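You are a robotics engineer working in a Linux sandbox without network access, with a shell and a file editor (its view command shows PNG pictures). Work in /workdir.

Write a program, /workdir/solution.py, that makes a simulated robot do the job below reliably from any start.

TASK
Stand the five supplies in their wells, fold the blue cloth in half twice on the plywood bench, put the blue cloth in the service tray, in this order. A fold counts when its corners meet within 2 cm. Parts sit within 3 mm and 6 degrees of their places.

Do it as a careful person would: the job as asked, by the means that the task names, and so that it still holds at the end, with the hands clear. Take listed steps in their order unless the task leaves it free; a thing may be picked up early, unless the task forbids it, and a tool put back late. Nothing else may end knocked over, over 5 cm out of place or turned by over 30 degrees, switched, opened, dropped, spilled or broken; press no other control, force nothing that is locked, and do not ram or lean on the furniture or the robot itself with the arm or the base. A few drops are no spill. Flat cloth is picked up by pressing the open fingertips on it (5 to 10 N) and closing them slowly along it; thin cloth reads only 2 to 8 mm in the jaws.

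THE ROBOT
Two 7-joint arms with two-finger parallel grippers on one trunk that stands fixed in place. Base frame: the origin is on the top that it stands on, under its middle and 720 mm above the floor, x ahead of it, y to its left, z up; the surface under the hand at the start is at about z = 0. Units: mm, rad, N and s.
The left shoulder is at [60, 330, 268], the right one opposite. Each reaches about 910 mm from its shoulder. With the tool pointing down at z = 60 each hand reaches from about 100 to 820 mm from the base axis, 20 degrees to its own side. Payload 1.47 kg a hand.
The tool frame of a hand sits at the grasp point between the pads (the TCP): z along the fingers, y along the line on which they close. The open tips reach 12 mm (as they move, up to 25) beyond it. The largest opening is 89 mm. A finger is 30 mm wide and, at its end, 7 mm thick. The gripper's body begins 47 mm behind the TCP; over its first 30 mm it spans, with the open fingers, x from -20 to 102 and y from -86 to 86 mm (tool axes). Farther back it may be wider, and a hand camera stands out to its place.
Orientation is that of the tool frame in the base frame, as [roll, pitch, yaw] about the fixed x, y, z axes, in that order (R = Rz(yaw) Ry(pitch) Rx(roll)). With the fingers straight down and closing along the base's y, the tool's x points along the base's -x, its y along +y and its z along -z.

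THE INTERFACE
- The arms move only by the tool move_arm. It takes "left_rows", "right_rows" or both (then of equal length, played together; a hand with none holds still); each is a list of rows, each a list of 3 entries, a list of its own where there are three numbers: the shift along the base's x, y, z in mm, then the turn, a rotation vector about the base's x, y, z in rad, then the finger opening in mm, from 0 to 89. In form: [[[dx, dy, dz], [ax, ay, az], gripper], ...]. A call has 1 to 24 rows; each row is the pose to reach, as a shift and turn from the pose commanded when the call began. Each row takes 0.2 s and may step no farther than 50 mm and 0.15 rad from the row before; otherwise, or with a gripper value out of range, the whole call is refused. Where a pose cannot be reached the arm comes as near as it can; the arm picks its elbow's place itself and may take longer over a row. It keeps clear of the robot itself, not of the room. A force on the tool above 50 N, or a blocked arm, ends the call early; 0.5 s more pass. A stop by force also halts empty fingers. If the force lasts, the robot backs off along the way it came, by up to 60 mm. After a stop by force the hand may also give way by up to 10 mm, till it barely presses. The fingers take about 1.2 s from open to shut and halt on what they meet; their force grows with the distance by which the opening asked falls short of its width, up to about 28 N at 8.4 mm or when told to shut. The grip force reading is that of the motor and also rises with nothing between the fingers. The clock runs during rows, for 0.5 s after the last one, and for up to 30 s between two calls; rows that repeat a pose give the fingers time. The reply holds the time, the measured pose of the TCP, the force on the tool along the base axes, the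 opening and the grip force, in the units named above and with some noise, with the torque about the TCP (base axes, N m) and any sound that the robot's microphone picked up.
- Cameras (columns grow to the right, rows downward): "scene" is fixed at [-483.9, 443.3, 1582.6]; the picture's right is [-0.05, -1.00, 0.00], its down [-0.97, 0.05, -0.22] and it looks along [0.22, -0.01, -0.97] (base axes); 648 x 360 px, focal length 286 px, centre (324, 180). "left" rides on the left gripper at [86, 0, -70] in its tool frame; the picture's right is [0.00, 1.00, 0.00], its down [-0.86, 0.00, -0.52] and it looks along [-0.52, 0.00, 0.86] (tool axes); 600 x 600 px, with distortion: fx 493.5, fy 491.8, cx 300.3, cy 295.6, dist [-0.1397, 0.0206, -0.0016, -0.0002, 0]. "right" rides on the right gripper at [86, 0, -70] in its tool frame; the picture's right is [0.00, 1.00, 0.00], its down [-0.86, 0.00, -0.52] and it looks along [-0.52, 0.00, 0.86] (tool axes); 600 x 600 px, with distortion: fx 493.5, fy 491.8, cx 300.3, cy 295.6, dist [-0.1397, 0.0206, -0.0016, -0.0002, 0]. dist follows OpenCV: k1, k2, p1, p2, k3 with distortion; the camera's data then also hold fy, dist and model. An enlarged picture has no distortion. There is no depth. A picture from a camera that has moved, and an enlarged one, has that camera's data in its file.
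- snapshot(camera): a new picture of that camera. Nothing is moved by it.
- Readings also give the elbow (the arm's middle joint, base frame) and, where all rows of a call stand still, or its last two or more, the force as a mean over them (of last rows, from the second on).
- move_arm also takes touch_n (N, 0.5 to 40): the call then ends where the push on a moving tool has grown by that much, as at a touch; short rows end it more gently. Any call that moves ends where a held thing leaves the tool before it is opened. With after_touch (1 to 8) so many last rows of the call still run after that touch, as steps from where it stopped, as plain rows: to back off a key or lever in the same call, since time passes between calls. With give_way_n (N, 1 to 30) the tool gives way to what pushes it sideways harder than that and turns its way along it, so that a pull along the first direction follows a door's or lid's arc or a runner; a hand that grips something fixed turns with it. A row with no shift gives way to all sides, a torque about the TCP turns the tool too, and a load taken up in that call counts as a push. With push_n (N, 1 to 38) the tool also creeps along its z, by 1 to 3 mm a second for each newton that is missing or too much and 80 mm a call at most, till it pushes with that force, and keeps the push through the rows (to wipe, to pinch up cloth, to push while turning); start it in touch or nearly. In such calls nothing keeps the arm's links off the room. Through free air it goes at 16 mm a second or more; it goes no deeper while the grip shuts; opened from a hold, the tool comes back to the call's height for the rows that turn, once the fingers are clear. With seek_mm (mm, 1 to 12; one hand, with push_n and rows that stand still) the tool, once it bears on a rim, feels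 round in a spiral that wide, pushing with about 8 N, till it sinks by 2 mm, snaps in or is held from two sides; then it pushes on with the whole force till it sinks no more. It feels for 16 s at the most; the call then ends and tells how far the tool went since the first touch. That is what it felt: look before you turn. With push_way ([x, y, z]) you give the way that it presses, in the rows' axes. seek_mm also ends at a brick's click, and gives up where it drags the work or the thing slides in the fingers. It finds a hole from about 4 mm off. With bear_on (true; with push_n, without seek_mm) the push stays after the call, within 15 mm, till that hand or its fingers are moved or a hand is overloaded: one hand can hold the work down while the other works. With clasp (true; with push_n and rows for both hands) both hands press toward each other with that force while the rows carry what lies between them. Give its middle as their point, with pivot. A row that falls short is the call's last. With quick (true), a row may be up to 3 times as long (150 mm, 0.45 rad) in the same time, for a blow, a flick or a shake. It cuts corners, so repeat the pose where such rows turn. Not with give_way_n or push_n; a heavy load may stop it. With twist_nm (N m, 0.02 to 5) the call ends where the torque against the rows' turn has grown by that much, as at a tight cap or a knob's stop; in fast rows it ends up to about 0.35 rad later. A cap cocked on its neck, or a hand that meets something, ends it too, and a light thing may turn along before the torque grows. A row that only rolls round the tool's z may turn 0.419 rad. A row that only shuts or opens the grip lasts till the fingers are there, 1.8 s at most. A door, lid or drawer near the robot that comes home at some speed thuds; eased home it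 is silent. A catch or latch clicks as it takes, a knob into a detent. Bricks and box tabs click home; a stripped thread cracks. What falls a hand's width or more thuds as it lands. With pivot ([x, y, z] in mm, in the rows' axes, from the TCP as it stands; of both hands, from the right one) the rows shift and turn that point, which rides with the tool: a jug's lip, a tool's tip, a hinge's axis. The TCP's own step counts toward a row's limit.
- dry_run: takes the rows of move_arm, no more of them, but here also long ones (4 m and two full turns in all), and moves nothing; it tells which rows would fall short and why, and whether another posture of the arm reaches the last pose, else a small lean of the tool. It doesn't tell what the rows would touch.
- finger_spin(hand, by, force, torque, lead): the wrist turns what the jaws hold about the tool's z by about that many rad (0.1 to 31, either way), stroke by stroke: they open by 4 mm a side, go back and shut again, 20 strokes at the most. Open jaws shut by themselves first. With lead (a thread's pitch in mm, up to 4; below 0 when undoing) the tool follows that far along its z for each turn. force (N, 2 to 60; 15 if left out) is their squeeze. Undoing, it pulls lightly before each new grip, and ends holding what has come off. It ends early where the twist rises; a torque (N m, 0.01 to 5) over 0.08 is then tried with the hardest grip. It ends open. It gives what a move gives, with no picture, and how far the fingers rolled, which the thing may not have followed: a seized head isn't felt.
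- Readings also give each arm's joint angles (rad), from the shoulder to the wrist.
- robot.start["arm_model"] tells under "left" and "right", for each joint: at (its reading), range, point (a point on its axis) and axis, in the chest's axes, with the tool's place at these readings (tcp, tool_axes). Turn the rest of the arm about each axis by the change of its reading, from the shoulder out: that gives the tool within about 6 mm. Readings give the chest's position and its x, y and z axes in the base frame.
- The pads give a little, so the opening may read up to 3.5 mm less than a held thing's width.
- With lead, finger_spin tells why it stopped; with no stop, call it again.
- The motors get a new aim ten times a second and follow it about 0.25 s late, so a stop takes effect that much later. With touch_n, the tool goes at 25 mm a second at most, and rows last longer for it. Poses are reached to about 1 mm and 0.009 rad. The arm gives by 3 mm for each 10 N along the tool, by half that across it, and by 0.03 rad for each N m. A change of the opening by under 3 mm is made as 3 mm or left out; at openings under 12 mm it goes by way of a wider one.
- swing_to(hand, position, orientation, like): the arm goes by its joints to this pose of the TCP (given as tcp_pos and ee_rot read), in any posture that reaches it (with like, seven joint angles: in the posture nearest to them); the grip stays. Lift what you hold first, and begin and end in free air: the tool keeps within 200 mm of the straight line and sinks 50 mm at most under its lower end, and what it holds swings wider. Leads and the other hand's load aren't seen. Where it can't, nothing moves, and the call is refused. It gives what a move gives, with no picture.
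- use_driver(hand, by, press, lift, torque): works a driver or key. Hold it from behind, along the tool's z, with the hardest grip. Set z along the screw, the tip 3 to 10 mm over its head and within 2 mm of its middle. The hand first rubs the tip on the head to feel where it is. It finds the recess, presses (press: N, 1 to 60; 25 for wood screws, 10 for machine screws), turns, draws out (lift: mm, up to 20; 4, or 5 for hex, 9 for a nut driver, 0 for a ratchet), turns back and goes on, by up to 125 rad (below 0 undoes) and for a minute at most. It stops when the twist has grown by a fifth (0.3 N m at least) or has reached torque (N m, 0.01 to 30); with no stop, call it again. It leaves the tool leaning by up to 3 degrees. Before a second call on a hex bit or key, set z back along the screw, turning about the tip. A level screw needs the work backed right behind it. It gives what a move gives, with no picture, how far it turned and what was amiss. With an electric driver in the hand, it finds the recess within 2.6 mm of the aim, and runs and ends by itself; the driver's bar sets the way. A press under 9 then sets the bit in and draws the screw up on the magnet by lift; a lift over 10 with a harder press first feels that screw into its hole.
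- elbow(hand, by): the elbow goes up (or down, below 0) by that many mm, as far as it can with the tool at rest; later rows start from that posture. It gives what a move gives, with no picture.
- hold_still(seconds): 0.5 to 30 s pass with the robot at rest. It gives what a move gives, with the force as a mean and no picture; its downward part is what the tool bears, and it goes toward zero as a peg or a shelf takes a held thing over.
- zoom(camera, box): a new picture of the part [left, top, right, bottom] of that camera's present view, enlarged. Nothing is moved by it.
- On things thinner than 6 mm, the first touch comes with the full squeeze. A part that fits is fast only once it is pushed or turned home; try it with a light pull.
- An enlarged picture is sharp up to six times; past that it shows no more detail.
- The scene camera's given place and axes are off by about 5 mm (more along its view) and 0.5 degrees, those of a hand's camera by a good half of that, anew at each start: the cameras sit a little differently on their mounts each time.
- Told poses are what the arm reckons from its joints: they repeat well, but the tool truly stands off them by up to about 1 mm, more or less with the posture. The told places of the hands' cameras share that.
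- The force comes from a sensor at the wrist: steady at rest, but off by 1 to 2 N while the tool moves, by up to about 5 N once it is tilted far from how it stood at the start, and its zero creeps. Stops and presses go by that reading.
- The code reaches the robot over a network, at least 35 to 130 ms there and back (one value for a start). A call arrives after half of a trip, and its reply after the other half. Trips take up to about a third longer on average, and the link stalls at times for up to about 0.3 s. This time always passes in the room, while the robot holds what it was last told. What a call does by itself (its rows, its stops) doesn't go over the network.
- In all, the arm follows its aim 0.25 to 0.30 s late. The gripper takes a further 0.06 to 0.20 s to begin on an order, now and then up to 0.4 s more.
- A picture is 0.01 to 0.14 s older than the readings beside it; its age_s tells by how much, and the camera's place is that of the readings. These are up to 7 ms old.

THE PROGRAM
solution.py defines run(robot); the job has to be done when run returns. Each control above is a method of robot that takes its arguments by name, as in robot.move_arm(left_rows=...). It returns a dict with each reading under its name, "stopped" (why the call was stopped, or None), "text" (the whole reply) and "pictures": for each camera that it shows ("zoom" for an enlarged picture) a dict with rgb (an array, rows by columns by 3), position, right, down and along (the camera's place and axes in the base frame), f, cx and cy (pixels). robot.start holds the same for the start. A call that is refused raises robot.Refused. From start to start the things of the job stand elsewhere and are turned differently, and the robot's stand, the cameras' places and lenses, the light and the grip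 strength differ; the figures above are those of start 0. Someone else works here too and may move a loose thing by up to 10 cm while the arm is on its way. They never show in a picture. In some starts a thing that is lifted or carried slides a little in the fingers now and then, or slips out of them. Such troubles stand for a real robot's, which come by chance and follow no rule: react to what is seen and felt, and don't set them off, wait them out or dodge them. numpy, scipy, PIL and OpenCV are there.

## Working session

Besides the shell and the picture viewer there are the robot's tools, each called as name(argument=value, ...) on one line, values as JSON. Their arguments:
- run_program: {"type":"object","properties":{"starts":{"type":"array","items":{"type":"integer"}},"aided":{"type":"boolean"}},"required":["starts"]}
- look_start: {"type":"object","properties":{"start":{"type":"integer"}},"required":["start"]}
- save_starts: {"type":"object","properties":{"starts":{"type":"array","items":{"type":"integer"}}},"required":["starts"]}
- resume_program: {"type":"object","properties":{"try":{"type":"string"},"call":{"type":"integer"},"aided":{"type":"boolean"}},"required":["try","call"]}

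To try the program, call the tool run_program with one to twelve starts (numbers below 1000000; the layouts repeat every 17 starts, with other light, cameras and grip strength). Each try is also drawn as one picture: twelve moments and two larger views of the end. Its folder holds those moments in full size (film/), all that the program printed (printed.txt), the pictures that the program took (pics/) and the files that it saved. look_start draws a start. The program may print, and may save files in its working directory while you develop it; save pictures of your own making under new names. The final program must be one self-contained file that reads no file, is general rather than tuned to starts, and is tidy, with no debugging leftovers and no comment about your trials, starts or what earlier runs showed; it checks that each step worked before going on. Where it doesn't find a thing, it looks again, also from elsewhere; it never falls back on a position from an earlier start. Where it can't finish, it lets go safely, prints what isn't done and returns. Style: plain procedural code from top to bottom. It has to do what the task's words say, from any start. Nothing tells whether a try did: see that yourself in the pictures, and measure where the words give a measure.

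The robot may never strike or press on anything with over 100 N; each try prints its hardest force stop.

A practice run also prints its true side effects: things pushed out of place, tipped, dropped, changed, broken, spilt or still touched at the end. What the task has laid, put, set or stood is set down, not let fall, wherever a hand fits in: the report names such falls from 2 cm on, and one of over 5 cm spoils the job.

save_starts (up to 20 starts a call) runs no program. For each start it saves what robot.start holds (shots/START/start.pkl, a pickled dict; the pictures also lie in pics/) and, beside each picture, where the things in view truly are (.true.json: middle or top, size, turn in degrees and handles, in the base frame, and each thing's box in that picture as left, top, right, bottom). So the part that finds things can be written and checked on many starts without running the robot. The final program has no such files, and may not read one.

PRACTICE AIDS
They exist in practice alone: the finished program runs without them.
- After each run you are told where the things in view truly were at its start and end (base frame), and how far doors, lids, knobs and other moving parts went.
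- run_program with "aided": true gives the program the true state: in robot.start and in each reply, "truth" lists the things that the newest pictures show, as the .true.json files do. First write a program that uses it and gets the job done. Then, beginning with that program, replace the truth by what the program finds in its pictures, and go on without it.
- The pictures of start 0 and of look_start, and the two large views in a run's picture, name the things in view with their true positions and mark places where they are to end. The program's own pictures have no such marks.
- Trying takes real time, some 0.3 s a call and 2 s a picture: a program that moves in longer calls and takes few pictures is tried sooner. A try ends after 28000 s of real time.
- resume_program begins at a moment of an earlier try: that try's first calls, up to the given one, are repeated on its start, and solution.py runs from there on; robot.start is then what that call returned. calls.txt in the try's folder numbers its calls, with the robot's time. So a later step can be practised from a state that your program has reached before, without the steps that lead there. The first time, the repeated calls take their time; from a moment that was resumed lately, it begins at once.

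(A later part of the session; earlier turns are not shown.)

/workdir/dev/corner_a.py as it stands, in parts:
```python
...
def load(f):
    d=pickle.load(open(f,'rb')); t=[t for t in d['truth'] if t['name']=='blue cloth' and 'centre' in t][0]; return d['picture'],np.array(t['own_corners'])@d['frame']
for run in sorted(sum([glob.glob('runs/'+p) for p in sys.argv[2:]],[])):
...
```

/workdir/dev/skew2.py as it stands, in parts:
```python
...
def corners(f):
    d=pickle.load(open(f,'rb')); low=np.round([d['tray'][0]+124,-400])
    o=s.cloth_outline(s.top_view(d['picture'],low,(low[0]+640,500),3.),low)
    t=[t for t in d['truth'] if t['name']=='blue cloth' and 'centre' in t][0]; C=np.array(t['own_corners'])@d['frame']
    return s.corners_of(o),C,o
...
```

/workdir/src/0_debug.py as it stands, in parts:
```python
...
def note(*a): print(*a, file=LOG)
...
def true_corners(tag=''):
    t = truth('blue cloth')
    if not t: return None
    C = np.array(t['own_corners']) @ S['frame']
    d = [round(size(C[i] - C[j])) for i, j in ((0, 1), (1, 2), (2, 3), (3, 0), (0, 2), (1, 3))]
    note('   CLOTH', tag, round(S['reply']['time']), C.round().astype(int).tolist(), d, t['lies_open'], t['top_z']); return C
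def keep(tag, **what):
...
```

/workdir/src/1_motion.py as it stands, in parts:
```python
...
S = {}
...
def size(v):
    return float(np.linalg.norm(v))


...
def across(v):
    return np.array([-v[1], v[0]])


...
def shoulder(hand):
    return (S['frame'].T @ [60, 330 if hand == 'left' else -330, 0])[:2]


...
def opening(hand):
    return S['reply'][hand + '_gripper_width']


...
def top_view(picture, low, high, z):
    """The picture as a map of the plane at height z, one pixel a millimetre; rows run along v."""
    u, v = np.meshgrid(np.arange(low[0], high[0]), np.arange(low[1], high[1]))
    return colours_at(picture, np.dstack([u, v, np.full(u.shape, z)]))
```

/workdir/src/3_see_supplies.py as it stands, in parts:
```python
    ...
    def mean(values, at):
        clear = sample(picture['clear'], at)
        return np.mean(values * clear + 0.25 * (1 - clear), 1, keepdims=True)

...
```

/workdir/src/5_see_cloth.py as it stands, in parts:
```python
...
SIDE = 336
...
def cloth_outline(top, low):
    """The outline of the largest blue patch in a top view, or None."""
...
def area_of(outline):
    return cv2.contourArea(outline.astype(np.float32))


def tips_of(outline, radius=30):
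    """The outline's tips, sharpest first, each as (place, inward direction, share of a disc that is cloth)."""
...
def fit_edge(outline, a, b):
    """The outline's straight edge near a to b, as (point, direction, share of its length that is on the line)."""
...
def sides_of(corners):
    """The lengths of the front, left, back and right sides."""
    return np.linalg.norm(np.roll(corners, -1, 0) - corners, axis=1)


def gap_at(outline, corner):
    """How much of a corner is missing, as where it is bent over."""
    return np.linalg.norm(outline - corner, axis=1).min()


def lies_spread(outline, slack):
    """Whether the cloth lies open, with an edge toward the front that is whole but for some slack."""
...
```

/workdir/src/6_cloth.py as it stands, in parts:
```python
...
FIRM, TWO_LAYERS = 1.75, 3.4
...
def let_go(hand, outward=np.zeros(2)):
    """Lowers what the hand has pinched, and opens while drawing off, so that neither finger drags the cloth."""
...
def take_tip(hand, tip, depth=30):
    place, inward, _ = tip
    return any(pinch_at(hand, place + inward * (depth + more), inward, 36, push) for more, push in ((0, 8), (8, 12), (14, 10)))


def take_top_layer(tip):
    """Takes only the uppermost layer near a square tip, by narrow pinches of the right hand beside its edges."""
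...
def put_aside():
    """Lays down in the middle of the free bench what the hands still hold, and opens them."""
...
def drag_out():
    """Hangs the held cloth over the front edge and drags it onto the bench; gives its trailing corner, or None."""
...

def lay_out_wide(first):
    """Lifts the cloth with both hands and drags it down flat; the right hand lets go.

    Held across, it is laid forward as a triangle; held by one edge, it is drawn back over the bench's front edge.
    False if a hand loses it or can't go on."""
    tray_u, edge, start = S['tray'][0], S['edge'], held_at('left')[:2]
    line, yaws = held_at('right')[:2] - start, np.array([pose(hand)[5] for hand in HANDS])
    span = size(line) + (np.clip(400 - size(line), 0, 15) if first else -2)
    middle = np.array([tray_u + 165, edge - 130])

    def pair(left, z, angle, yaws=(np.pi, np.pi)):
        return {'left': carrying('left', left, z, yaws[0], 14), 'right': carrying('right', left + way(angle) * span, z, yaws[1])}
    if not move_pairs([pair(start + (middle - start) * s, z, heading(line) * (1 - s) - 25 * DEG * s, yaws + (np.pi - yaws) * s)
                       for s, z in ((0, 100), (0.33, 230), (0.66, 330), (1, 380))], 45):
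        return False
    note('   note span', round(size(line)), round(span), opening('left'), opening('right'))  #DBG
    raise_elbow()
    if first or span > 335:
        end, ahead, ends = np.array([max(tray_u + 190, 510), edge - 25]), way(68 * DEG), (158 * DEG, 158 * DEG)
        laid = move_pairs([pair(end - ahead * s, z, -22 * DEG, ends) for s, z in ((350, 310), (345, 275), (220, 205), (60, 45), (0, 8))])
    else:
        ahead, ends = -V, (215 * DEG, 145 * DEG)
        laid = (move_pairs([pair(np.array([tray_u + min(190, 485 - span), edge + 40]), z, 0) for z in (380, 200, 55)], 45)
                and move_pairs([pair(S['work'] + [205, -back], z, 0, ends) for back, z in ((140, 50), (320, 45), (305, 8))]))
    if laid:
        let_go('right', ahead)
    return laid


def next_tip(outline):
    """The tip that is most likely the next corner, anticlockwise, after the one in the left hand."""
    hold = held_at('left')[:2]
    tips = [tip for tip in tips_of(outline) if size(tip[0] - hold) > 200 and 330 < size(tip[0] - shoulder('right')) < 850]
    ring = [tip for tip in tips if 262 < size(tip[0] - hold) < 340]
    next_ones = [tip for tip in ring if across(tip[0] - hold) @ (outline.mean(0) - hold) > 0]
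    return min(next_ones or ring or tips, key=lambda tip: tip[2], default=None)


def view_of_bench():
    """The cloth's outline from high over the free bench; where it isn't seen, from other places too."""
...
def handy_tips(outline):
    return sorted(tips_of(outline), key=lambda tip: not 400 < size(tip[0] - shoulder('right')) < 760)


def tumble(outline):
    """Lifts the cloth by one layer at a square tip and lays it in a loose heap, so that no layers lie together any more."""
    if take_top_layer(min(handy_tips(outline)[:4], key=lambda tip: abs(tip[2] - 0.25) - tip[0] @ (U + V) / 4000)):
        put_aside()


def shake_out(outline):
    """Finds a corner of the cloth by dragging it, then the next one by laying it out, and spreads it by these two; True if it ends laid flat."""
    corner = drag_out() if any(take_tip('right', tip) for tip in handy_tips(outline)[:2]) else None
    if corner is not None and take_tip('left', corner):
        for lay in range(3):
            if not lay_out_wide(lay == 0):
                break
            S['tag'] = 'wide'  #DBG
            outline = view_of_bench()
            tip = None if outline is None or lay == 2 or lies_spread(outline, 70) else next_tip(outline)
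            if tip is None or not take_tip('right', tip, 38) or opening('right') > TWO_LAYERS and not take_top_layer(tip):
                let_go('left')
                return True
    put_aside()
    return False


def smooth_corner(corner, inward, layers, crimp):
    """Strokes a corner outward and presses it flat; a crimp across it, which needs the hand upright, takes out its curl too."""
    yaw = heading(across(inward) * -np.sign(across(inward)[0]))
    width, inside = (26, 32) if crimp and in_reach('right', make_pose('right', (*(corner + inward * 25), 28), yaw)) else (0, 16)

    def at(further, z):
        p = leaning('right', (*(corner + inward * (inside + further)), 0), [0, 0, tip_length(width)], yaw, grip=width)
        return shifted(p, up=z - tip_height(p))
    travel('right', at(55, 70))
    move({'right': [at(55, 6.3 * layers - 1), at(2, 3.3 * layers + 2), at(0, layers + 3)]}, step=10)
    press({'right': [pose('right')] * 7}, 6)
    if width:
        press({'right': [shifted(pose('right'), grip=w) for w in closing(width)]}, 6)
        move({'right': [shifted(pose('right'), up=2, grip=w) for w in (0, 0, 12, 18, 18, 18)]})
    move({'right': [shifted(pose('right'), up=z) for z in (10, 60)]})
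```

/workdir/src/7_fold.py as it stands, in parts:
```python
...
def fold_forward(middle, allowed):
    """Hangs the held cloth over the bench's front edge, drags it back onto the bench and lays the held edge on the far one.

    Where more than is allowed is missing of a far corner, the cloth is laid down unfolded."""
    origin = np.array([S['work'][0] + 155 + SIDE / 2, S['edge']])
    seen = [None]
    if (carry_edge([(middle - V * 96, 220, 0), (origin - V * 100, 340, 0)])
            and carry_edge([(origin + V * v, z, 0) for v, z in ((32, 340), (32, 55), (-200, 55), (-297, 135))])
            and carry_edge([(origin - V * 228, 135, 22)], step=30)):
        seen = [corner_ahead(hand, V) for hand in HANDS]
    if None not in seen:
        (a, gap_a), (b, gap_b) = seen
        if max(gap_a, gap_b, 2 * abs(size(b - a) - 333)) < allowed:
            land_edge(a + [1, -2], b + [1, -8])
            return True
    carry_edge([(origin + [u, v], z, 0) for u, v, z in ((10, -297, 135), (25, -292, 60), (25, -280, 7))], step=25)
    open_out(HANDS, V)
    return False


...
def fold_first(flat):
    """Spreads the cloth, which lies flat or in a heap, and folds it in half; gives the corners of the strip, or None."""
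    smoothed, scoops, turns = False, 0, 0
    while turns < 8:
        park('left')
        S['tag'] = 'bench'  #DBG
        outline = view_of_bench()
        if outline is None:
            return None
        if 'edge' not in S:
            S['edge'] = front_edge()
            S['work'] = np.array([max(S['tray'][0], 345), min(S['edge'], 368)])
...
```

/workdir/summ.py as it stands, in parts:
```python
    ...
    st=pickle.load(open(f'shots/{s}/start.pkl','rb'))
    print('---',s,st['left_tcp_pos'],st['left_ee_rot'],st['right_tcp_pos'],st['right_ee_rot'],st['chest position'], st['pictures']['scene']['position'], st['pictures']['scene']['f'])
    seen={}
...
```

View /tmp/m.png

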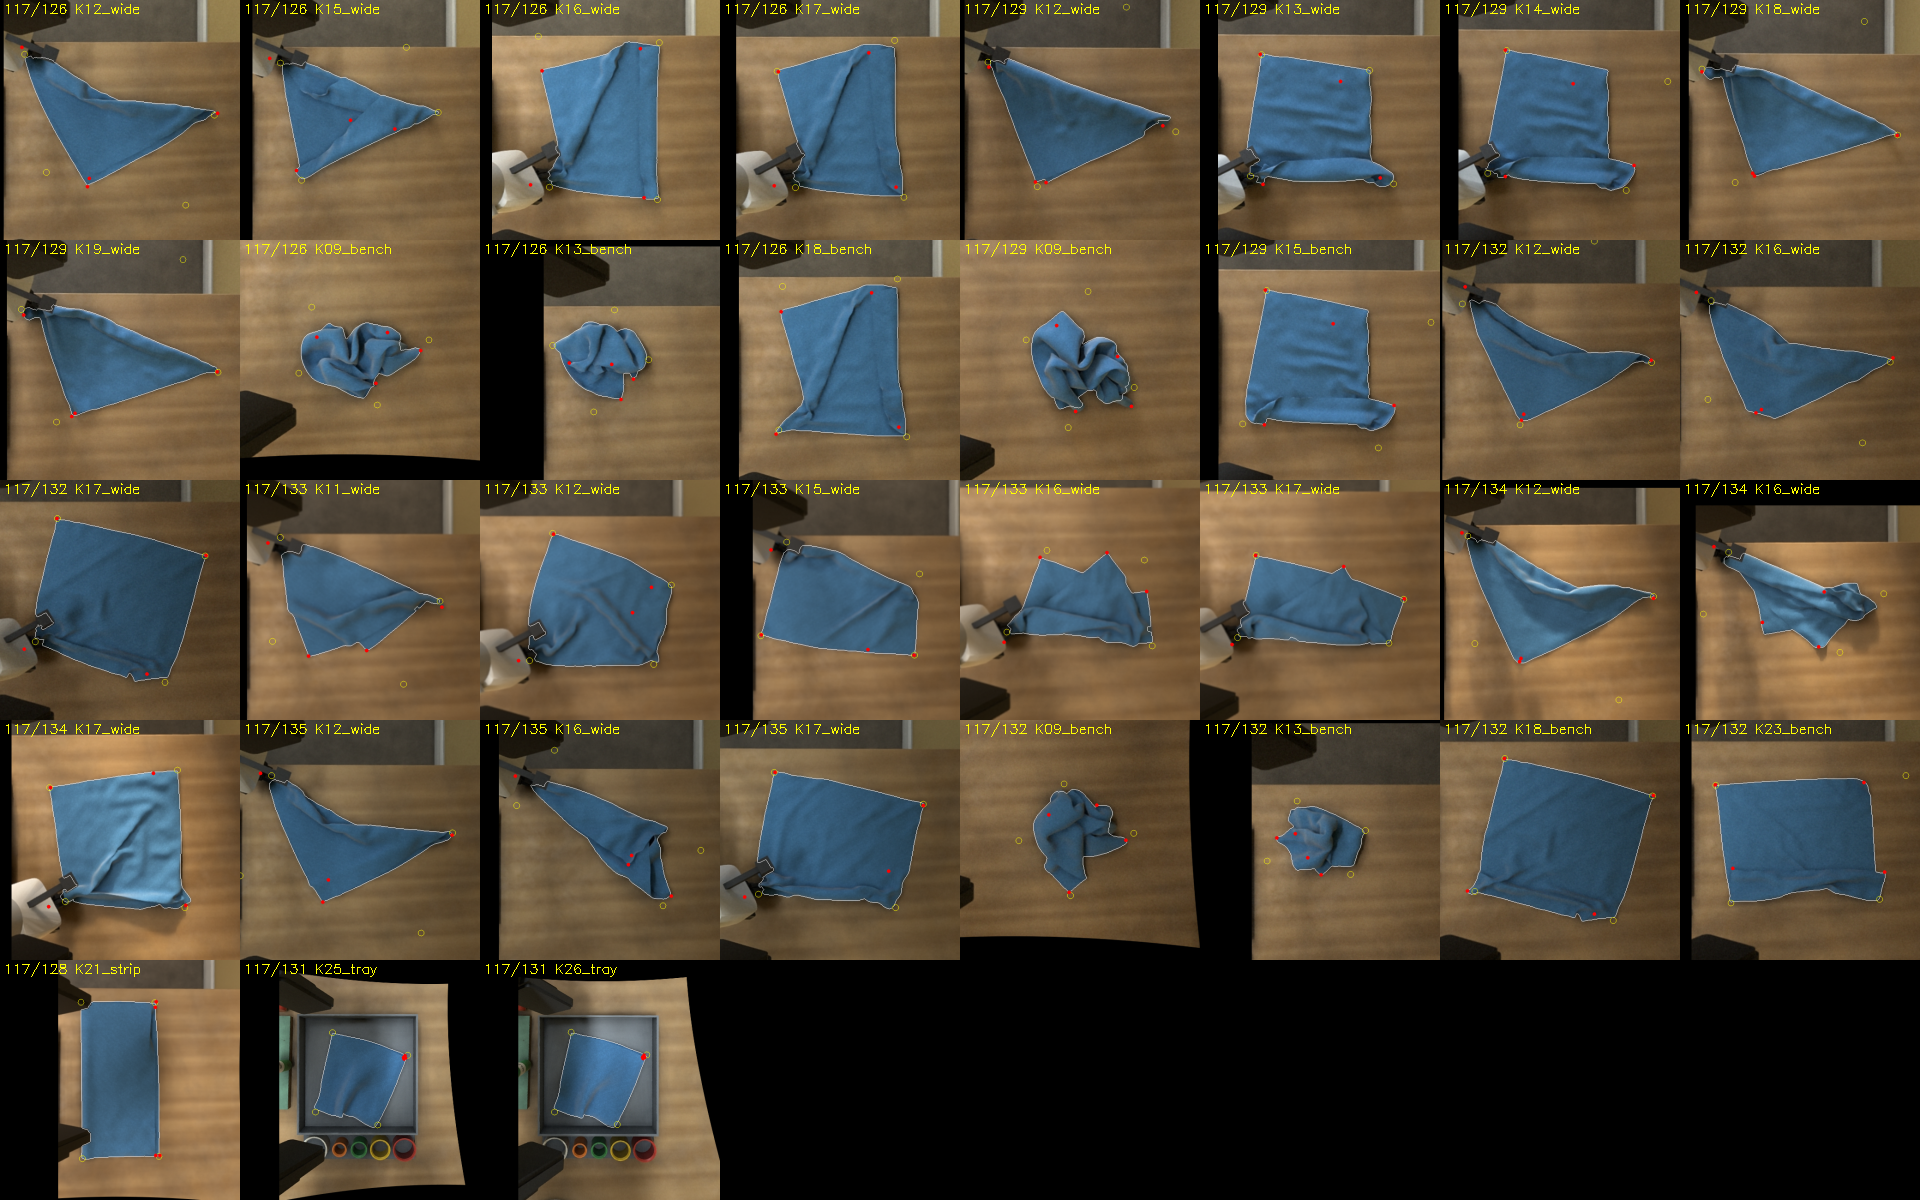

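```bash
cd /workdir; python3 dev/errs2.py '115_*' | grep -v -E 'rawstr' | cut -c1-150; python3 dev/errs2.py '116_*' | grep -v -E 'rawstr' | cut -c1-150; diff dev/old/v11/7_fold.py src/7_fold.py | head -120
```

```text
115_start100 == supplies [] 282 [0, 0, 0, 1, 1]
    482 folded L(  5,-11,  1) R(  4,-23, -2)  23  sides [340 167 340 168.] [6,3,1,0] 57
    534 strip  L(  7, -8,  1) R(  4,-19,  0)  19  sides [166 339 162 336.] [2,1,1,2] 56  misfit 2.0  pinche 3.6 4.3
    574 rawsqu TL( -3,  1,  5) BL(  0,  2,  3) BR(  0, -2,  2) TR( -4,-10,  1) max  13 flat  13  sides [170 172 171 172.] [3,1,2,3] 29
    592 square TL( -3, -0,  6) BL(  0,  2,  4) BR(  0, -2,  2) TR( -4,-11,  1) max  14 flat  14  sides [169 172 172 169.] [1,3,2,3] 29  misfit 4.5  si
    633 tray   TL( -3, -5, 11) BL( -0,  1, 10) BR(  0, -1,  8) TR( -1, -3,  6) max   7 flat   7  in tra  [169 171 166 173.] [2,1,3,6]
115_start101 == supplies ['paste jar'] 760 [0, 2, 0, 0, 19]
    993 folded L(  8, -4, -2) R(  5,-17,  3)  18  sides [344 156 337 168.] [12,3,1,1] 5
   1048 strip  L( 10, 11, -3) R(  6,-22,  1)  23  sides [163 336 161 340.] [10,0,2,12]   misfit 12.2  pinche 6.0 2.4  pinche 3.2 4.1
   1102 rawsqu TL(  4, -6,  4) BL( -6,  9,  4) BR(  6, -9,  5) TR(  8,-21,  1) max  34 flat  34  sides [171 171 173 180.] [13,0,2,4] 3
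   1126 square TL(  2, -5,  7) BL( -8,  9,  5) BR(  8, -9,  5) TR( 10,-20,  1) max  34 flat  34  sides [168 171 173 176.] [12,1,2,3] 2  misfit 12.4  s
   1170 tray   TL( -3, -6, 14) BL( -8,  8, 10) BR(  8, -8, 13) TR( 11,-14, 10) max  29 flat  29  in tra  [183 170 165 185.] [18,2,3,8]
115_start102 == supplies [] 201 [0, 0, 0, 0, 0]
    363 folded L(  7, -5,  1) R( -1, -8,  1)   9  sides [338 165 339 166.] [3,3,1,2] 56
    425 strip  L( 10, -1,  1) R(  1,-10,  1)  10  sides [158 338 162 329.] [1,2,2,4] 55  misfit 3.6  pinche 7.1 4.3
    473 rawsqu TL( -2, -2, 18) BL(  2, -0,  7) BR( -2,  0,  2) TR(  6,-12,  1) max  21 flat  14  sides [167 172 171 169.] [2,2,1,3] 28
    496 square TL( -4, -3,  9) BL(  1, -1,  8) BR( -1,  1,  2) TR(  5,-10,  1) max  14 flat  13  sides [165 173 171 168.] [2,2,1,3] 28  misfit 4.7  si
    538 tray   TL( -2, -5, 13) BL(  1, -1, 11) BR( -1,  1,  7) TR(  6, -6,  5) max  11 flat   9  in tra  [170 174 164 169.] [3,1,4,3]
115_start103 == supplies [] 291 [0, 0, 0, 1, 1]
    762 folded L(  9,-15,  5) R( -7, -3,  1)  18  sides [334 166 340 163.] [1,3,0,1] 56
    821 strip  L(  7, -9,  6) R( -6, -8,  2)  13  sides [159 337 165 326.] [2,2,1,0] 55  misfit 1.9  pinche 4.0 4.4
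    859 rawsqu TL( -3,-13, 11) BL( -1, -0,  3) BR(  1,  0,  1) TR(  1,-13,  3) max  17 flat  14  sides [168 172 170 168.] [0,2,2,4] 28
    882 square TL( -2,-11,  9) BL( -2, -0,  3) BR(  2,  0,  1) TR(  2,-13,  3) max  14 flat  13  sides [165 172 170 167.] [3,3,2,4] 28  misfit 4.1  si
    924 tray   TL( -1,-11, 14) BL( -1, -1,  8) BR(  1,  1,  6) TR(  2, -6,  7) max  14 flat  11  in tra  [167 170 167 171.] [3,1,7,5]
115_start104 == supplies [] 453 [0, 1, 3, 4, 0]
    832 folded L( 10,-16,  2) R( -9,-12, -2)  19  sides [330 166 340 165.] [1,2,2,1] 55
    894 strip  L( 17,-10,  2) R(  2, -8,  3)  20  sides [163 336 166 330.] [1,3,2,2] 55  misfit 2.3  pinche 3.6 3.2
    930 rawsqu TL(-15, -4,  6) BL( -2,  1,  2) BR(  2, -1,  1) TR(  0, -7,  1) max  18 flat  17  sides [168 172 170 168.] [5,2,1,4] 28
    954 square TL(-18, -9,  8) BL( -1,  2,  4) BR(  1, -2,  2) TR(  0, -8,  1) max  21 flat  20  sides [166 172 170 166.] [3,3,1,4] 28  misfit 3.5  si
    996 tray   TL(-18,-13, 13) BL( -1,  1, 10) BR(  1, -1,  7) TR(  2, -4,  6) max  23 flat  22  in tra  [168 169 166 171.] [2,1,3,5]
115_start105 == supplies [] 268 [0, 2, 0, 0, 0]
    440 folded L(  6,-12,  2) R( -9, -4, 13)  16  sides [337 169 342 166.] [1,1,1,2] 56
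    503 strip  L(  2, -9,  1) R( -1,  1,  5)   9  sides [162 340 163 330.] [1,2,1,1] 55  misfit 1.3  pinche 3.6 4.4
    548 rawsqu TL( -5, -2, 15) BL(  2,  1, 11) BR( -2, -1,  4) TR(  5,-11,  1) max  19 flat  13  sides [169 174 171 170.] [0,3,3,5] 29
    571 square TL(-10, -6,  9) BL(  2,  1,  5) BR( -2, -1,  4) TR(  2,-12,  1) max  17 flat  15  sides [168 173 171 168.] [1,2,2,4] 29  misfit 5.3  si
    614 tray   TL( -8, -4, 13) BL(  2,  0,  7) BR( -2, -0,  6) TR(  3, -8,  5) max  14 flat  11  in tra  [173 176 150 156.] [5,1,10,1]
115_start106 == supplies [] 322 [0, 0, 2, 1, 0]
   1024 folded L(  4,-31, 16) R(  2, -9,  4)  35  sides [330 167 338 166.] [7,5,1,1] 55
   1084 strip  L( 15,-28, 12) R(  7, -2,  7)  34  sides [161 333 164 330.] [4,3,2,6] 54  misfit 5.9  pinche 4.0 4.0
   1130 rawsqu TL(-19, -5, 17) BL(  0,  0,  2) BR(  0,  0,  1) TR( -2, -7,  1) max  25 flat  20  sides [171 172 171 170.] [5,4,2,4] 29
   1154 square TL(-20, -5,  7) BL(  0,  0,  2) BR( -0, -0,  1) TR( -2, -8,  1) max  21 flat  21  sides [171 172 171 169.] [4,5,2,3] 29  misfit 4.1  si
   1196 tray   TL(-19, -7, 11) BL(  1,  0,  7) BR( -1, -0,  6) TR( -1, -4,  5) max  22 flat  22  in tra  [167 170 166 171.] [3,1,9,3]
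115_start107 == supplies [] 276 [1, 0, 0, 0, 0]
    576 folded L( 17, -6, 19) R( -3, -5, 12)  26  sides [335 163 337 165.] [2,1,1,2] 55
    631 strip  L( 14, -1,  2) R( -3,  0,  2)  14  sides [162 338 164 331.] [1,1,1,2] 55  misfit 2.2  pinche 4.0 4.0
    668 rawsqu TL( -2, -8, 15) BL(  1,  0,  3) BR( -1, -0,  2) TR(  3, -9,  1) max  15 flat  10  sides [167 173 169 169.] [2,1,2,6] 28
    691 square TL( -4, -8,  6) BL(  2,  0,  3) BR( -2, -0,  2) TR(  2, -8,  1) max  10 flat  10  sides [166 172 169 167.] [4,2,1,5] 28  misfit 4.4  si
    735 tray   TL( -2, -5, 12) BL(  1,  1,  8) BR( -1, -1,  7) TR(  5, -5,  6) max   9 flat   7  in tra  [166 170 167 172.] [3,1,4,5]
115_start108 == supplies [] 279 [0, 0, 3, 0, 0]
    507 folded L(  8, -5,  2) R(  1,-19, -1)  19  sides [340 167 340 166.] [6,1,1,1] 56
    561 strip  L(  8, -5,  2) R(  4,-26, -3)  26  sides [165 338 161 336.] [1,1,2,5] 56  misfit 5.4  pinche 4.0 4.0
    595 rawsqu TL( -6, -1,  8) BL( -1,  4,  8) BR(  1, -4,  1) TR( -1,-10,  1) max  15 flat  13  sides [169 172 169 169.] [1,1,2,4] 28
    614 square TL( -6, -1,  7) BL( -0,  3,  6) BR(  0, -3,  1) TR( -0,-10,  1) max  14 flat  13  sides [166 172 169 168.] [1,2,2,4] 28  misfit 4.0  si
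    656 tray   TL( -5,  0, 12) BL( -0,  2, 11) BR(  0, -2,  6) TR(  0, -5,  5) max  10 flat   8  in tra  [171 174 155 173.] [3,2,4,2]
115_start109 == supplies [] 336 [0, 0, 0, 2, 1]
    498 folded L( 13, -5, 14) R( -6, -8, 16)  20  sides [331 160 340 163.] [2,2,1,2] 55
    557 strip  L( 11, -4, 12) R( -1,  1,  6)  17  sides [150 337 165 327.] [0,0,2,1] 54  misfit 1.1  pinche 3.9 3.2
    598 rawsqu TL(-14, -4, 20) BL(  0,  2,  4) BR(  0, -2,  3) TR(  5, -6,  1) max  27 flat  19  sides [172 174 170 169.] [4,2,1,2] 28
    622 square TL( -8, -4, 16) BL(  0,  2,  4) BR(  0, -2,  3) TR(  6, -6,  1) max  21 flat  14  sides [168 173 172 164.] [6,1,2,2] 28  misfit 5.7  si
    665 tray   TL( -8, -4, 20) BL( -0,  2,  8) BR(  0, -2,  7) TR(  6, -4,  7) max  19 flat  14  in tra  [172 172 164 166.] [6,1,5,4]
115_start110 == supplies [] 321 [1, 0, 1, 0, 1]
    504 folded L( 12,  1,  7) R(  1,-10,  2)  14  sides [337 167 338 167.] [5,3,1,2] 56
    557 strip  L( 11, -6,  1) R(  2, -6,  1)  13  sides [165 335 163 339.] [3,2,2,7] 55  misfit 6.8  pinche 4.3 4.1
    598 rawsqu TL( -4,  1,  7) BL(  6,  3,  5) BR( -6, -3,  2) TR( -6,-12,  1) max  20 flat  19  sides [184 178 166 172.] [3,13,4,7] 3
    618 square TL(-10, -4,  6) BL(  6,  3,  5) BR( -6, -3,  2) TR( -8,-11,  1) max  20 flat  19  sides [183 178 167 171.] [3,14,4,6] 3  misfit 15.0
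115_start111 == supplies [] 364 [0, 0, 3, 0, 2]
    568 folded L( 20, -5,  9) R( -1,-12,  9)  22  sides [336 168 340 168.] [3,7,2,1] 56
    630 strip  L( 17,  1,  6) R( -4,-12,  3)  18  sides [161 334 166 325.] [5,3,1,3] 55  misfit 5.0  pinche 3.1 4.7
    665 rawsqu TL( -4, -0, 20) BL( -6, -2, 16) BR(  6,  2,  6) TR(  2, -7,  1) max  21 flat  12  sides [173 174 169 171.] [6,2,3,2] 29
    684 square TL( -5, -1, 12) BL( -3,  1, 11) BR(  3, -1,  4) TR(  0,-10,  1) max  15 flat  11  sides [171 173 170 170.] [5,2,3,3] 29  misfit 5.4  si
    726 tray   TL( -6, -7, 23) BL( -3, -0, 23) BR(  3,  0, 17) TR(  3, -3, 13) max  14 flat  12  in tra  [174 171 167 174.] [5,1,3,4]
116_start112
116_start113
    210 folded L( 14,-12, 16) R(  4,-17,  3)  24  sides [333 167 340 163.] [3,3,2,1] 56
    244 strip  L( 14,-18, 12) R(  4,-15,  2)  26  sides [156 339 163 326.] [1,3,1,5] 54  misfit 7.0  pinche 3.6 3.2
    281 rawsqu TL(-24,-11, 21) BL( -1,  1,  6) BR(  1, -1,  6) TR(  5,-11,  1) max  35 flat  29  sides [172 168 166 170.] [4,2,3,5] 28
    300 square TL(-14, -5, 15) BL( -1,  1,  4) BR(  1, -1,  4) TR(  4,-12,  1) max  24 flat  19  sides [169 168 169 169.] [4,1,3,4] 28  misfit 6.3  si
    342 tray   TL(-10,-12, 20) BL( -2,  1, 11) BR(  2, -1, 11) TR(  8, -5,  5) max  25 flat  20  in tra  [178 173 169 174.] [7,2,13,3]
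116_start114
    258 folded L(  5,  4, 13) R( -5, -4,  5)  14  sides [334 162 341 165.] [2,4,0,1] 56
    296 strip  L(  6,  7,  1) R( -5, -5,  5)   9  sides [162 337 166 335.] [5,1,1,3] 55  misfit 6.8  pinche 4.2 3.0  pinche 4.2 3.4
    346 rawsqu TL(  3, -4,  7) BL( -3,  0,  5) BR(  3, -0,  5) TR( 15,-30,  8) max  35 flat  35  sides [186 172 164 174.] [18,0,2,2] 2
    370 square TL(  0, -4,  4) BL( -3, -1,  3) BR(  3,  1,  1) TR( 15,-28,  7) max  34 flat  33  sides [184 172 166 172.] [18,0,2,1] 2  misfit 20.4
116_start115
    216 folded L( 13, -3,  2) R(-10,  0,  4)  13  sides [334 165 340 165.] [1,2,2,2] 56
    255 strip  L( 14,  3,  3) R( -8, -1,  3)  15  sides [152 338 166 325.] [0,1,2,1] 54  misfit 3.5  pinche 3.2 4.4
    295 rawsqu TL( -4, -6, 18) BL( -1, -2,  5) BR(  1,  2,  3) TR(  9, -8,  2) max  21 flat  13  sides [172 172 167 170.] [6,1,2,1] 29
    319 square TL( -2, -8, 12) BL( -1, -1,  4) BR(  1,  1,  2) TR(  8,-11,  2) max  14 flat  14  sides [170 174 169 168.] [7,2,2,0] 29  misfit 9.2  si
    360 tray   TL( -2, -8, 17) BL( -0, -2,  9) BR(  0,  2,  7) TR(  8,-10,  6) max  15 flat  14  in tra  [178 173 161 173.] [9,2,3,1]
116_start116
    205 folded L( 27,-22, 19) R( -5, -5,  8)  40  sides [333 166 338 153.] [2,2,2,1] 54
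    245 strip  L( 20, -3, 10) R( -8,  1,  7)  23  sides [162 336 159 332.] [3,2,2,3] 54  misfit 5.1  pinche 3.8 3.1
    284 rawsqu TL(-10,-19, 27) BL(  0,  1,  6) BR(  0, -1,  3) TR(  9,-15,  1) max  32 flat  22  sides [173 173 168 174.] [5,0,2,6] 29
    306 square TL( -5,-10, 11) BL(  0,  0,  4) BR(  0, -0,  2) TR(  7,-16,  1) max  18 flat  17  sides [170 174 170 171.] [7,0,3,3] 28  misfit 8.9  si
    348 tray   TL( -6,-10, 16) BL(  0,  0, 10) BR( -0, -0,  7) TR( 10,-13,  5) max  19 flat  17  in tra  [178 172 166 176.] [10,2,1,3]
116_start117
    192 folded L(  2, -4, 14) R( -7, -7,  1)  15  sides [338 166 338 164.] [2,5,1,1] 56
    225 strip  L(  0, -4,  4) R( -6, -6,  1)   9  sides [161 337 166 331.] [3,1,1,2] 55  misfit 5.2  pinche 3.3 3.5
    263 rawsqu TL(-11, -2,  9) BL( -6, -1,  4) BR(  6,  1,  1) TR(  8,-12,  1) max  23 flat  21  sides [177 165 165 169.] [2,4,4,4] 28
    286 square TL(-11, -5,  9) BL( -6, -3,  4) BR(  6,  3,  1) TR(  8,-12,  1) max  22 flat  20  sides [173 164 168 166.] [2,3,4,3] 28  misfit 5.8  si
    329 tray   TL(-11, -6, 15) BL( -6, -2, 10) BR(  6,  2,  7) TR( 10, -8,  5) max  23 flat  20  in tra  [183 168 157 165.] [5,2,9,4]
116_start118
116_start119
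    254 folded L( 11, -8, 11) R( -7, -5, -2)  17  sides [333 167 338 164.] [1,4,1,2] 55
    292 strip  L( 12,-15, 10) R( -5, -5, -2)  22  sides [153 335 165 329.] [2,0,1,1] 54  misfit 3.7  pinche 3.1 4.3
    329 rawsqu TL(-25,-11, 19) BL( -7, -3, 12) BR(  7,  3,  1) TR(  9, -9,  1) max  39 flat  35  sides [181 162 165 171.] [3,4,3,3] 29
    352 square TL(-12,  1,  7) BL( -8, -4,  7) BR(  8,  4,  1) TR( 10, -8,  1) max  26 flat  25  sides [179 163 166 169.] [3,4,2,4] 28  misfit 11.1  s
    394 tray   TL(-14, -1, 10) BL( -8, -3, 10) BR(  8,  3,  5) TR( 11, -4,  5) max  26 flat  25  in tra  [185 166 157 173.] [5,3,7,3]
116_start120
    345 folded L(  8, -1,  8) R( -2, -9,  4)  11  sides [335 165 341 168.] [1,2,2,1] 56
    381 strip  L( 12, -3, 12) R( -2, -8,  5)  17  sides [159 337 167 328.] [1,2,1,2] 55  misfit 4.1  pinche 2.8 2.8  pinche 2.8 9.6
    429 rawsqu TL( 88,-50, 12) BL( 16,-19, 30) BR(-16, 19,  2) TR(140,-56,  8) max 174 flat 174  sides [238 217 173 241.] [83,33,6,3] 
116_start121
    321 folded L( 24,-16,  4) R( -4, -2,  2)  29  sides [333 169 339 143.] [0,3,1,1] 54
    360 strip  L( 23,-15,  4) R( -3, -2,  2)  28  sides [161 336 151 326.] [2,2,0,1] 53  misfit 3.8  pinche 6.5 4.3
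    400 rawsqu TL(-21, -9, 18) BL(-13,  1,  5) BR( 13, -1,  4) TR( 20,-12,  1) max  45 flat  41  sides [200 178 164 166.] [6,25,1,2] 3
116_start122
    231 folded L(  3, -3,  1) R(-14,  1, 13)  19  sides [336 164 338 155.] [1,3,1,0] 55
    275 strip  L( 13, -7, 18) R(-15,  3, 16)  23  sides [159 336 155 333.] [5,2,1,1] 54  misfit 7.1  pinche 4.0 3.2
    313 rawsqu TL(120,-66, 21) BL( 24, -2,  9) BR(-24,  2,  2) TR(126,-58,  1) max 162 flat 162  sides [242 241 162 224.] [58,63,2,3] 
116_start123
    222 folded L( 19, -5,  4) R( -9, -5,  3)  20  sides [333 164 337 158.] [1,2,1,1] 55
    257 strip  L( 12, -2,  2) R( -7, -4,  3)  12  sides [157 333 158 330.] [1,2,1,2] 54  misfit 3.8  pinche 4.0 4.0
    308 rawsqu TL( -5, -8,  9) BL(  1, -0,  3) BR( -1,  0,  2) TR(  6,-10,  1) max  14 flat  13  sides [170 172 172 168.] [4,1,1,5] 28
    327 square TL( -6, -8,  9) BL(  2, -0,  2) BR( -2,  0,  1) TR(  6,-10,  1) max  15 flat  13  sides [166 170 173 165.] [4,1,1,5] 28  misfit 6.6  si
    369 tray   TL( -5, -9, 13) BL(  2, -1,  7) BR( -2,  1,  7) TR(  3, -8,  6) max  12 flat  11  in tra  [172 171 166 172.] [3,1,3,5]
121c121
<             land_edge(a + [1.5, -3], b + [1.5, -7])
---
>             land_edge(a + [1, -2], b + [1, -8])
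128c128
< def rectangle_at(centre, sides, tag):
---
> def rectangle_at(centre, sides):
130c130
<     outline = look_at_cloth(centre, 250 + max(sides) / 2, tag)
---
>     outline = look_at_cloth(centre, 250 + max(sides) / 2)
134c134
<     note('   note sides', tag, sides_of(corners).round(), [round(gap_at(outline, c)) for c in corners], round(area_of(outline)))  #DBG
---
>     note('   note sides', S['tag'], sides_of(corners).round(), [round(gap_at(outline, c)) for c in corners], round(area_of(outline)))  #DBG
138,140c138,141
< def finish_fold(centre, sides, free, slack, tag):
<     """Smooths the free corners of a fold; gives all its corners, or None where the outline shows that the layers don't meet."""
<     corners = rectangle_at(centre, sides, 'raw' + tag)
---
> def finish_fold(centre, sides, free, slack):
>     """Smooths the free corners of a fold; gives all its corners, or None where its outline shows that the layers don't meet."""
>     S['tag'] = 'rawstrip' if len(free) == 2 else 'rawsquare'  #DBG
>     corners = rectangle_at(centre, sides)
144,145c145,147
<         smooth_corner(corners[k], unit(unit(corners[k - 1] - corners[k]) + unit(corners[k - 3] - corners[k])), 4 // len(free))
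<     corners = rectangle_at(centre, sides, tag)
---
>         smooth_corner(corners[k], unit(unit(corners[k - 1] - corners[k]) + unit(corners[k - 3] - corners[k])), 4 // len(free), len(free) == 1)
>     S['tag'] = S['tag'][3:]  #DBG
>     corners = rectangle_at(centre, sides)
148,150c150,152
<     misfit = max(*(sides_of(corners) - [*sides, *sides]), *[gap_at(S['outline'], corners[k]) for k in free])
<     note('   note misfit', tag, round(misfit, 1))  #DBG
<     return corners if misfit < slack or not before(CONTENT_AFTER) else None
---
>     misfit = max(*(sides_of(corners) - [*sides, *sides]), *[gap_at(S['outline'], corner) for corner in corners])
>     note('   note misfit', S['tag'], round(misfit, 1))  #DBG
>     return corners if misfit < slack or not within(CONTENT_AFTER) else None
153,154c155,156
< def fold_first(folded):
<     """Spreads the cloth, which may lie folded, and folds it in half; gives the corners of the strip, or None."""
---
> def fold_first(flat):
>     """Spreads the cloth, which lies flat or in a heap, and folds it in half; gives the corners of the strip, or None."""
156c158
<     while before(GIVE_UP_AFTER):
---
>     while turns < 8:
157a160
>         S['tag'] = 'bench'  #DBG
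165,166c168,175
<             (tumble if folded else shake_out)(outline)
<             smoothed, scoops, folded = False, 0, not folded
---
>             if not within(GIVE_UP_AFTER):
>                 return None
>             if flat and area_of(outline) < 0.55 * SIDE**2:
>                 tumble(outline)
>                 flat = False
>             else:
>                 flat = shake_out(outline)
>             smoothed, scoops = False, 0
173c182
<                 smooth_corner(corner, unit(unit(a + b - 2 * corner) - across(unit(b - a))), 1)
---
>                 smooth_corner(corner, unit(unit(a + b - 2 * corner) - across(unit(b - a))), 1, True)
181c190,191
<             return rectangle_at(np.array([S['work'][0] + 323, S['edge'] - 150]), (SIDE, SIDE / 2), 'folded')
---
>             S['tag'] = 'folded'  #DBG
>             return rectangle_at(np.array([S['work'][0] + 323, S['edge'] - 150]), (SIDE, SIDE / 2))
216c226
<     corners = finish_fold(goal + V * 20, (SIDE / 2 - 3, SIDE + 4), (3, 0), slack, 'strip')
---
>     corners = finish_fold(goal + V * 20, (SIDE / 2, SIDE + 4), (3, 0), slack + 2)
219,220c229,230
<     along = unit(corners[0] + corners[3] - corners[1] - corners[2])
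<     middle = corners.mean(0) + across(along) * 3
---
>     along = across(unit(corners[2] + corners[3] - corners[0] - corners[1]))
>     middle = corners.mean(0) + across(along) * 4.5
228c238
<         if opening('right') < 3.1:
---
>         if opening('right') < 2.95:
240c250
<     return finish_fold(hang - V * 155, (SIDE / 2, SIDE / 2), (0,), slack, 'square')
---
>     return finish_fold(hang - V * 155, (SIDE / 2, SIDE / 2), (0,), slack)
250c260,261
<         corners = rectangle_at(start - [10, 20], (SIDE / 2, SIDE / 2), 'ready')
---
>         S['tag'] = 'ready'  #DBG
>         corners = rectangle_at(start - [10, 20], (SIDE / 2, SIDE / 2))
266c277
< def stow(corners, slack):
---
> def stow(corners):
271c282,283
<         outline = see_cloth('right', (*(compartment() + offset), 340), compartment(), 'tray')
---
>         S['tag'] = 'tray'  #DBG
>         outline = see_cloth('right', (*(compartment() + offset), 340), compartment())
275c287
<             if abs(sides_of(corners) - SIDE / 2).max() < slack + 8 and abs(outline - compartment()).max() < COMPARTMENT_HALF + 28:
---
>             if abs(sides_of(corners) - SIDE / 2).max() < 24 and abs(outline - compartment()).max() < COMPARTMENT_HALF + 28:
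277c289
<     if outline is not None and before(CONTENT_AFTER) and any(pinch_at('right', outline.mean(0) + [0, v], U, 40, 10) for v in (0, 20)):
---
>     if outline is not None and within(CONTENT_AFTER) and any(pinch_at('right', outline.mean(0) + [0, v], U, 40, 10) for v in (0, 20)):
```

```bash
cd /workdir; python3 - <<'EOF'
import re
p='src/6_cloth.py'; s=open(p).read()
s=s.replace("for more, push in ((0, 8), (8, 12), (14, 10)))","for more, push in ((0, 8), (-11, 10), (8, 12)))")
s=s.replace("def lay_out_wide(first):","def lay_out_wide(diagonal):")
s=s.replace("Held across, it is laid forward as a triangle;","Held by a diagonal, it is laid forward as a triangle;")
s=s.replace("(np.clip(400 - size(line), 0, 15) if first else -2)","(np.clip(400 - size(line), 0, 15) if diagonal else -2)")
s=s.replace("    if first or span > 335:\n","    if diagonal:\n")
s=s.replace("330 < size(tip[0] - shoulder('right')) < 850]","305 < size(tip[0] - shoulder('right')) < 850]")
a=s.index("def shake_out(outline):"); b=s.index("def smooth_corner(")
s=s[:a]+'''def spread_from_corner():
    """With a corner in the left hand, takes the next one and lays the cloth out by these two; True if it ends laid flat."""
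    for _ in range(2):
        S['tag'] = 'wide'  #DBG
        outline = view_of_bench()
        tip = None if outline is None else next_tip(outline)
        if tip is None or not (take_tip('right', tip, 38) and opening('right') < TWO_LAYERS or take_top_layer(tip)):
            break
        diagonal = size(held_at('right')[:2] - held_at('left')[:2]) > 337
        if not lay_out_wide(diagonal):
            put_aside()
            return False
        if not diagonal:
            break
    let_go('left')
    return True


def shake_out(outline):
    """Finds a corner of the cloth by dragging it, and spreads the cloth from that corner; True if it ends laid flat."""
    corner = drag_out() if any(take_tip('right', tip) for tip in handy_tips(outline)[:2]) else None
    if corner is not None and take_tip('left', corner) and lay_out_wide(True):
        return spread_from_corner()
    put_aside()
    return False


def whole_left_edge(outline):
    """Where a half open cloth has an edge of its full length toward the left, the tip at its front end; else None."""
    tips = [tip for tip in tips_of(outline) if tip[2] < 0.37]
    for front, back in product(tips, tips):
        line = back[0] - front[0]
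        if (285 < size(line) < 350 and line @ V < -200 and across(line) @ (outline.mean(0) - front[0]) > 0
                and size(front[0] - shoulder('left')) < 830 and fit_edge(outline, front[0], back[0])[2] > 0.4):
            return front
    return None


'''+s[b:]
open(p,'w').write(s)
p='src/7_fold.py'; s=open(p).read()
s=s.replace("*[gap_at(S['outline'], corner) for corner in corners])","*[gap_at(S['outline'], corners[k]) for k in free])")
s=s.replace("2 * abs(size(b - a) - 333)","1.5 * abs(size(b - a) - 331.5)")
s=s.replace("if abs(sides_of(corners) - SIDE / 2).max() < 24 and abs(outline","if abs(sides_of(corners) - (SIDE / 2 - 10)).max() < 34 and abs(outline")
s=s.replace("    smoothed, scoops, turns = False, 0, 0\n","    smoothed, scoops, turns, relaid = False, 0, 0, 0\n")
s=s.replace('''            if flat and area_of(outline) < 0.55 * SIDE**2:
                tumble(outline)
                flat = False
            else:
                flat = shake_out(outline)
''','''            half_open = area_of(outline) > 0.53 * SIDE**2
            corner = whole_left_edge(outline) if half_open and relaid < 2 else None
            note('   note left edge', corner)  #DBG
            if corner is not None and take_tip('left', corner):
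                flat, relaid = spread_from_corner(), relaid + 1
            elif flat and not half_open:
                tumble(outline)
                flat = False
            else:
                flat, relaid = shake_out(outline), 0
''')
open(p,'w').write(s)
EOF
cat build.sh; cat > dev/leftedge.py <<'EOF'
import sys,glob,pickle,numpy as np,cv2,os
src=''.join(open(f).read() for f in sorted(glob.glob('src/[1-7]_*.py')))
src='\n'.join(l for l in src.split('\n') if '#DBG' not in l)
exec(src)
for f in sorted(glob.glob('runs/11[0-7]_*/K*_bench.pkl')+glob.glob('runs/10[5-9]_*/K*_bench.pkl')):
    d=pickle.load(open(f,'rb')); t=[x for x in d['truth'] if x['name']=='blue cloth']
    if not t or t[0]['lies_open']<0.5: continue
    S.update(frame=d['frame'],tray=d['tray'],reply={'chest position':[0,0,268]})
    im=cv2.imread(f[:-3]+'png')[::-1]; m=(im.min(2)>250).astype(np.uint8)
    cs=cv2.findContours(m,cv2.RETR_EXTERNAL,cv2.CHAIN_APPROX_NONE)[0]
    low=np.round([d['tray'][0]+124,-400]); o=max(cs,key=cv2.contourArea)[:,0]+low
    if lies_spread(o,14): continue
    C=np.array(t[0]['own_corners'])@d['frame']
    tip=whole_left_edge(o)
    txt=''
    if tip is not None:
        txt=f"front {tip[0].round()} {tip[2]:.2f} true {np.sort(np.linalg.norm(C[:,:2]-tip[0],axis=1))[:2].round()}"
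        hold=tip[0]+tip[1]*30
        held_at=lambda h:np.array([*hold,0])
        q=next_tip(o)
        if q is not None: txt+=f" next {q[0].round()} {q[2]:.2f} true {np.sort(np.linalg.norm(C[:,:2]-q[0],axis=1))[:2].round()}"
    print(f[5:-10].replace('_start','/'),round(area_of(o)/SIDE**2,2),C[:,:2].round().astype(int).tolist(),txt)
EOF
grep -n "def shoulder" -A4 src/1_motion.py; python3 dev/leftedge.py
```

```text
#!/bin/bash
cd /workdir; cat src/0_debug.py src/[1-8]_*.py ${@:-src/9_main.py} > solution.py; python3 -c "import solution"; rm -f log.txt
54:def shoulder(hand):
55-    return (S['frame'].T @ [60, 330 if hand == 'left' else -330, 0])[:2]
56-
57-
58-def axes(p):Traceback (most recent call last):
  File "/workdir/dev/leftedge.py", line 12, in <module>
    if lies_spread(o,14): continue
       ~~~~~~~~~~~^^^^^^
  File "<string>", line 955, in lies_spread
  File "<string>", line 940, in corners_of
  File "<string>", line 924, in crossing
    r = gufunc(a, b, signature=signature)
    raise LinAlgError("Singular matrix")
numpy.linalg.LinAlgError: Singular matrix
```

```bash
cd /workdir; python3 - <<'EOF'
s=open('dev/leftedge.py').read()
a=s.index("    im=cv2.imread"); b=s.index("    if lies_spread")
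s=s[:a]+"    low=np.round([d['tray'][0]+124,-400]); o=cloth_outline(top_view(d['picture'],low,(low[0]+640,500),3.),low)\n"+s[b:]
open('dev/leftedge.py','w').write(s)
EOF
time python3 dev/leftedge.py
```

```text
107/69/K11 0.86 [[579, 340], [503, 45], [825, 26], [824, 352]] front [538. 342.] 0.31 true [ 41. 287.] next [506.  46.] 0.29 true [  3. 303.]
107/69/K16 0.68 [[589, 80], [562, 278], [808, 300], [832, 93]] 
107/69/K21 0.65 [[582, 291], [559, 119], [837, 72], [838, 268]] 
107/75/K10 0.81 [[777, 368], [508, 313], [525, 27], [801, 54]] front [496. 312.] 0.34 true [ 12. 287.] next [524.  28.] 0.21 true [  1. 278.]
107/75/K15 0.71 [[866, 56], [555, 93], [514, 269], [842, 265]] 
107/77/K15 0.71 [[569, -11], [552, 260], [869, 330], [863, 40]] 
108/91/K10 0.77 [[843, 338], [569, 307], [554, 59], [862, 15]] 
108/91/K15 0.67 [[863, 91], [624, 98], [583, 274], [832, 303]] 
108/91/K16 0.66 [[890, 128], [651, 127], [606, 302], [852, 333]] 
108/94/K10 0.82 [[841, 344], [600, 314], [573, 64], [853, 18]] front [558. 315.] 0.29 true [ 42. 252.] next [568.  26.] 0.37 true [ 38. 286.]
108/94/K15 0.67 [[861, 89], [595, 88], [585, 276], [837, 293]] 
108/94/K16 0.65 [[890, 127], [624, 114], [607, 302], [854, 322]] 
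108/94/K21 0.82 [[541, 49], [547, 342], [798, 351], [864, 49]] front [546. 340.] 0.31 true [  2. 253.] next [540.  47.] 0.18 true [  2. 295.]
108/95/K15 0.81 [[854, 16], [864, 345], [611, 339], [545, 64]] 
108/95/K20 0.67 [[835, 301], [864, 91], [619, 93], [593, 270]] 
115/103/K35 0.82 [[552, 332], [527, 68], [826, 34], [798, 368]] 
115/103/K36 0.83 [[591, 374], [547, 94], [853, 60], [836, 384]] 
115/104/K47 0.61 [[916, 111], [659, 307], [518, 48], [772, 132]] 
115/106/K40 0.69 [[500, 266], [560, 10], [819, 28], [814, 316]] 
115/106/K47 0.75 [[555, 43], [853, 14], [892, 323], [573, 293]] 
115/110/K50 0.65 [[598, 325], [565, 50], [838, 3], [899, 194]] front [600. 326.] 0.29 true [  2. 278.] next [562.  34.] 0.25 true [ 17. 278.]
116/112/K15 0.83 [[633, 336], [551, 73], [844, -4], [874, 322]] 
116/120/K15 0.85 [[587, 335], [504, 56], [814, 2], [834, 334]] front [543. 339.] 0.29 true [ 44. 286.] next [506.  56.] 0.27 true [  2. 291.]
116/122/K31 0.63 [[496, 225], [598, 93], [854, 57], [788, 308]] 
117/126/K18 0.63 [[523, 30], [533, 296], [730, 337], [788, 46]] 
117/127/K14 0.53 [[943, 91], [832, 237], [521, 139], [636, 226]] 
117/128/K22 0.5 [[706, 3], [705, 323], [706, 336], [714, 3]] front [543. 332.] 0.29 true [162. 163.] next [547.  -4.] 0.29 true [159. 167.]
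117/129/K15 0.62 [[595, 325], [593, 33], [873, 74], [742, 251]] 
117/132/K23 0.73 [[494, 272], [817, 278], [861, 83], [532, 91]] 
117/133/K13 0.62 [[821, 214], [608, 330], [524, 32], [779, 160]] front [610. 330.] 0.30 true [  2. 240.] next [528.  35.] 0.19 true [  5. 281.]
117/133/K18 0.54 [[791, 205], [519, 31], [599, 231], [921, 135]] 
117/134/K18 0.7 [[751, 337], [528, 305], [532, 16], [820, 51]] 
real	0m10.520s
user	0m7.423s
sys	0m1.820s
```

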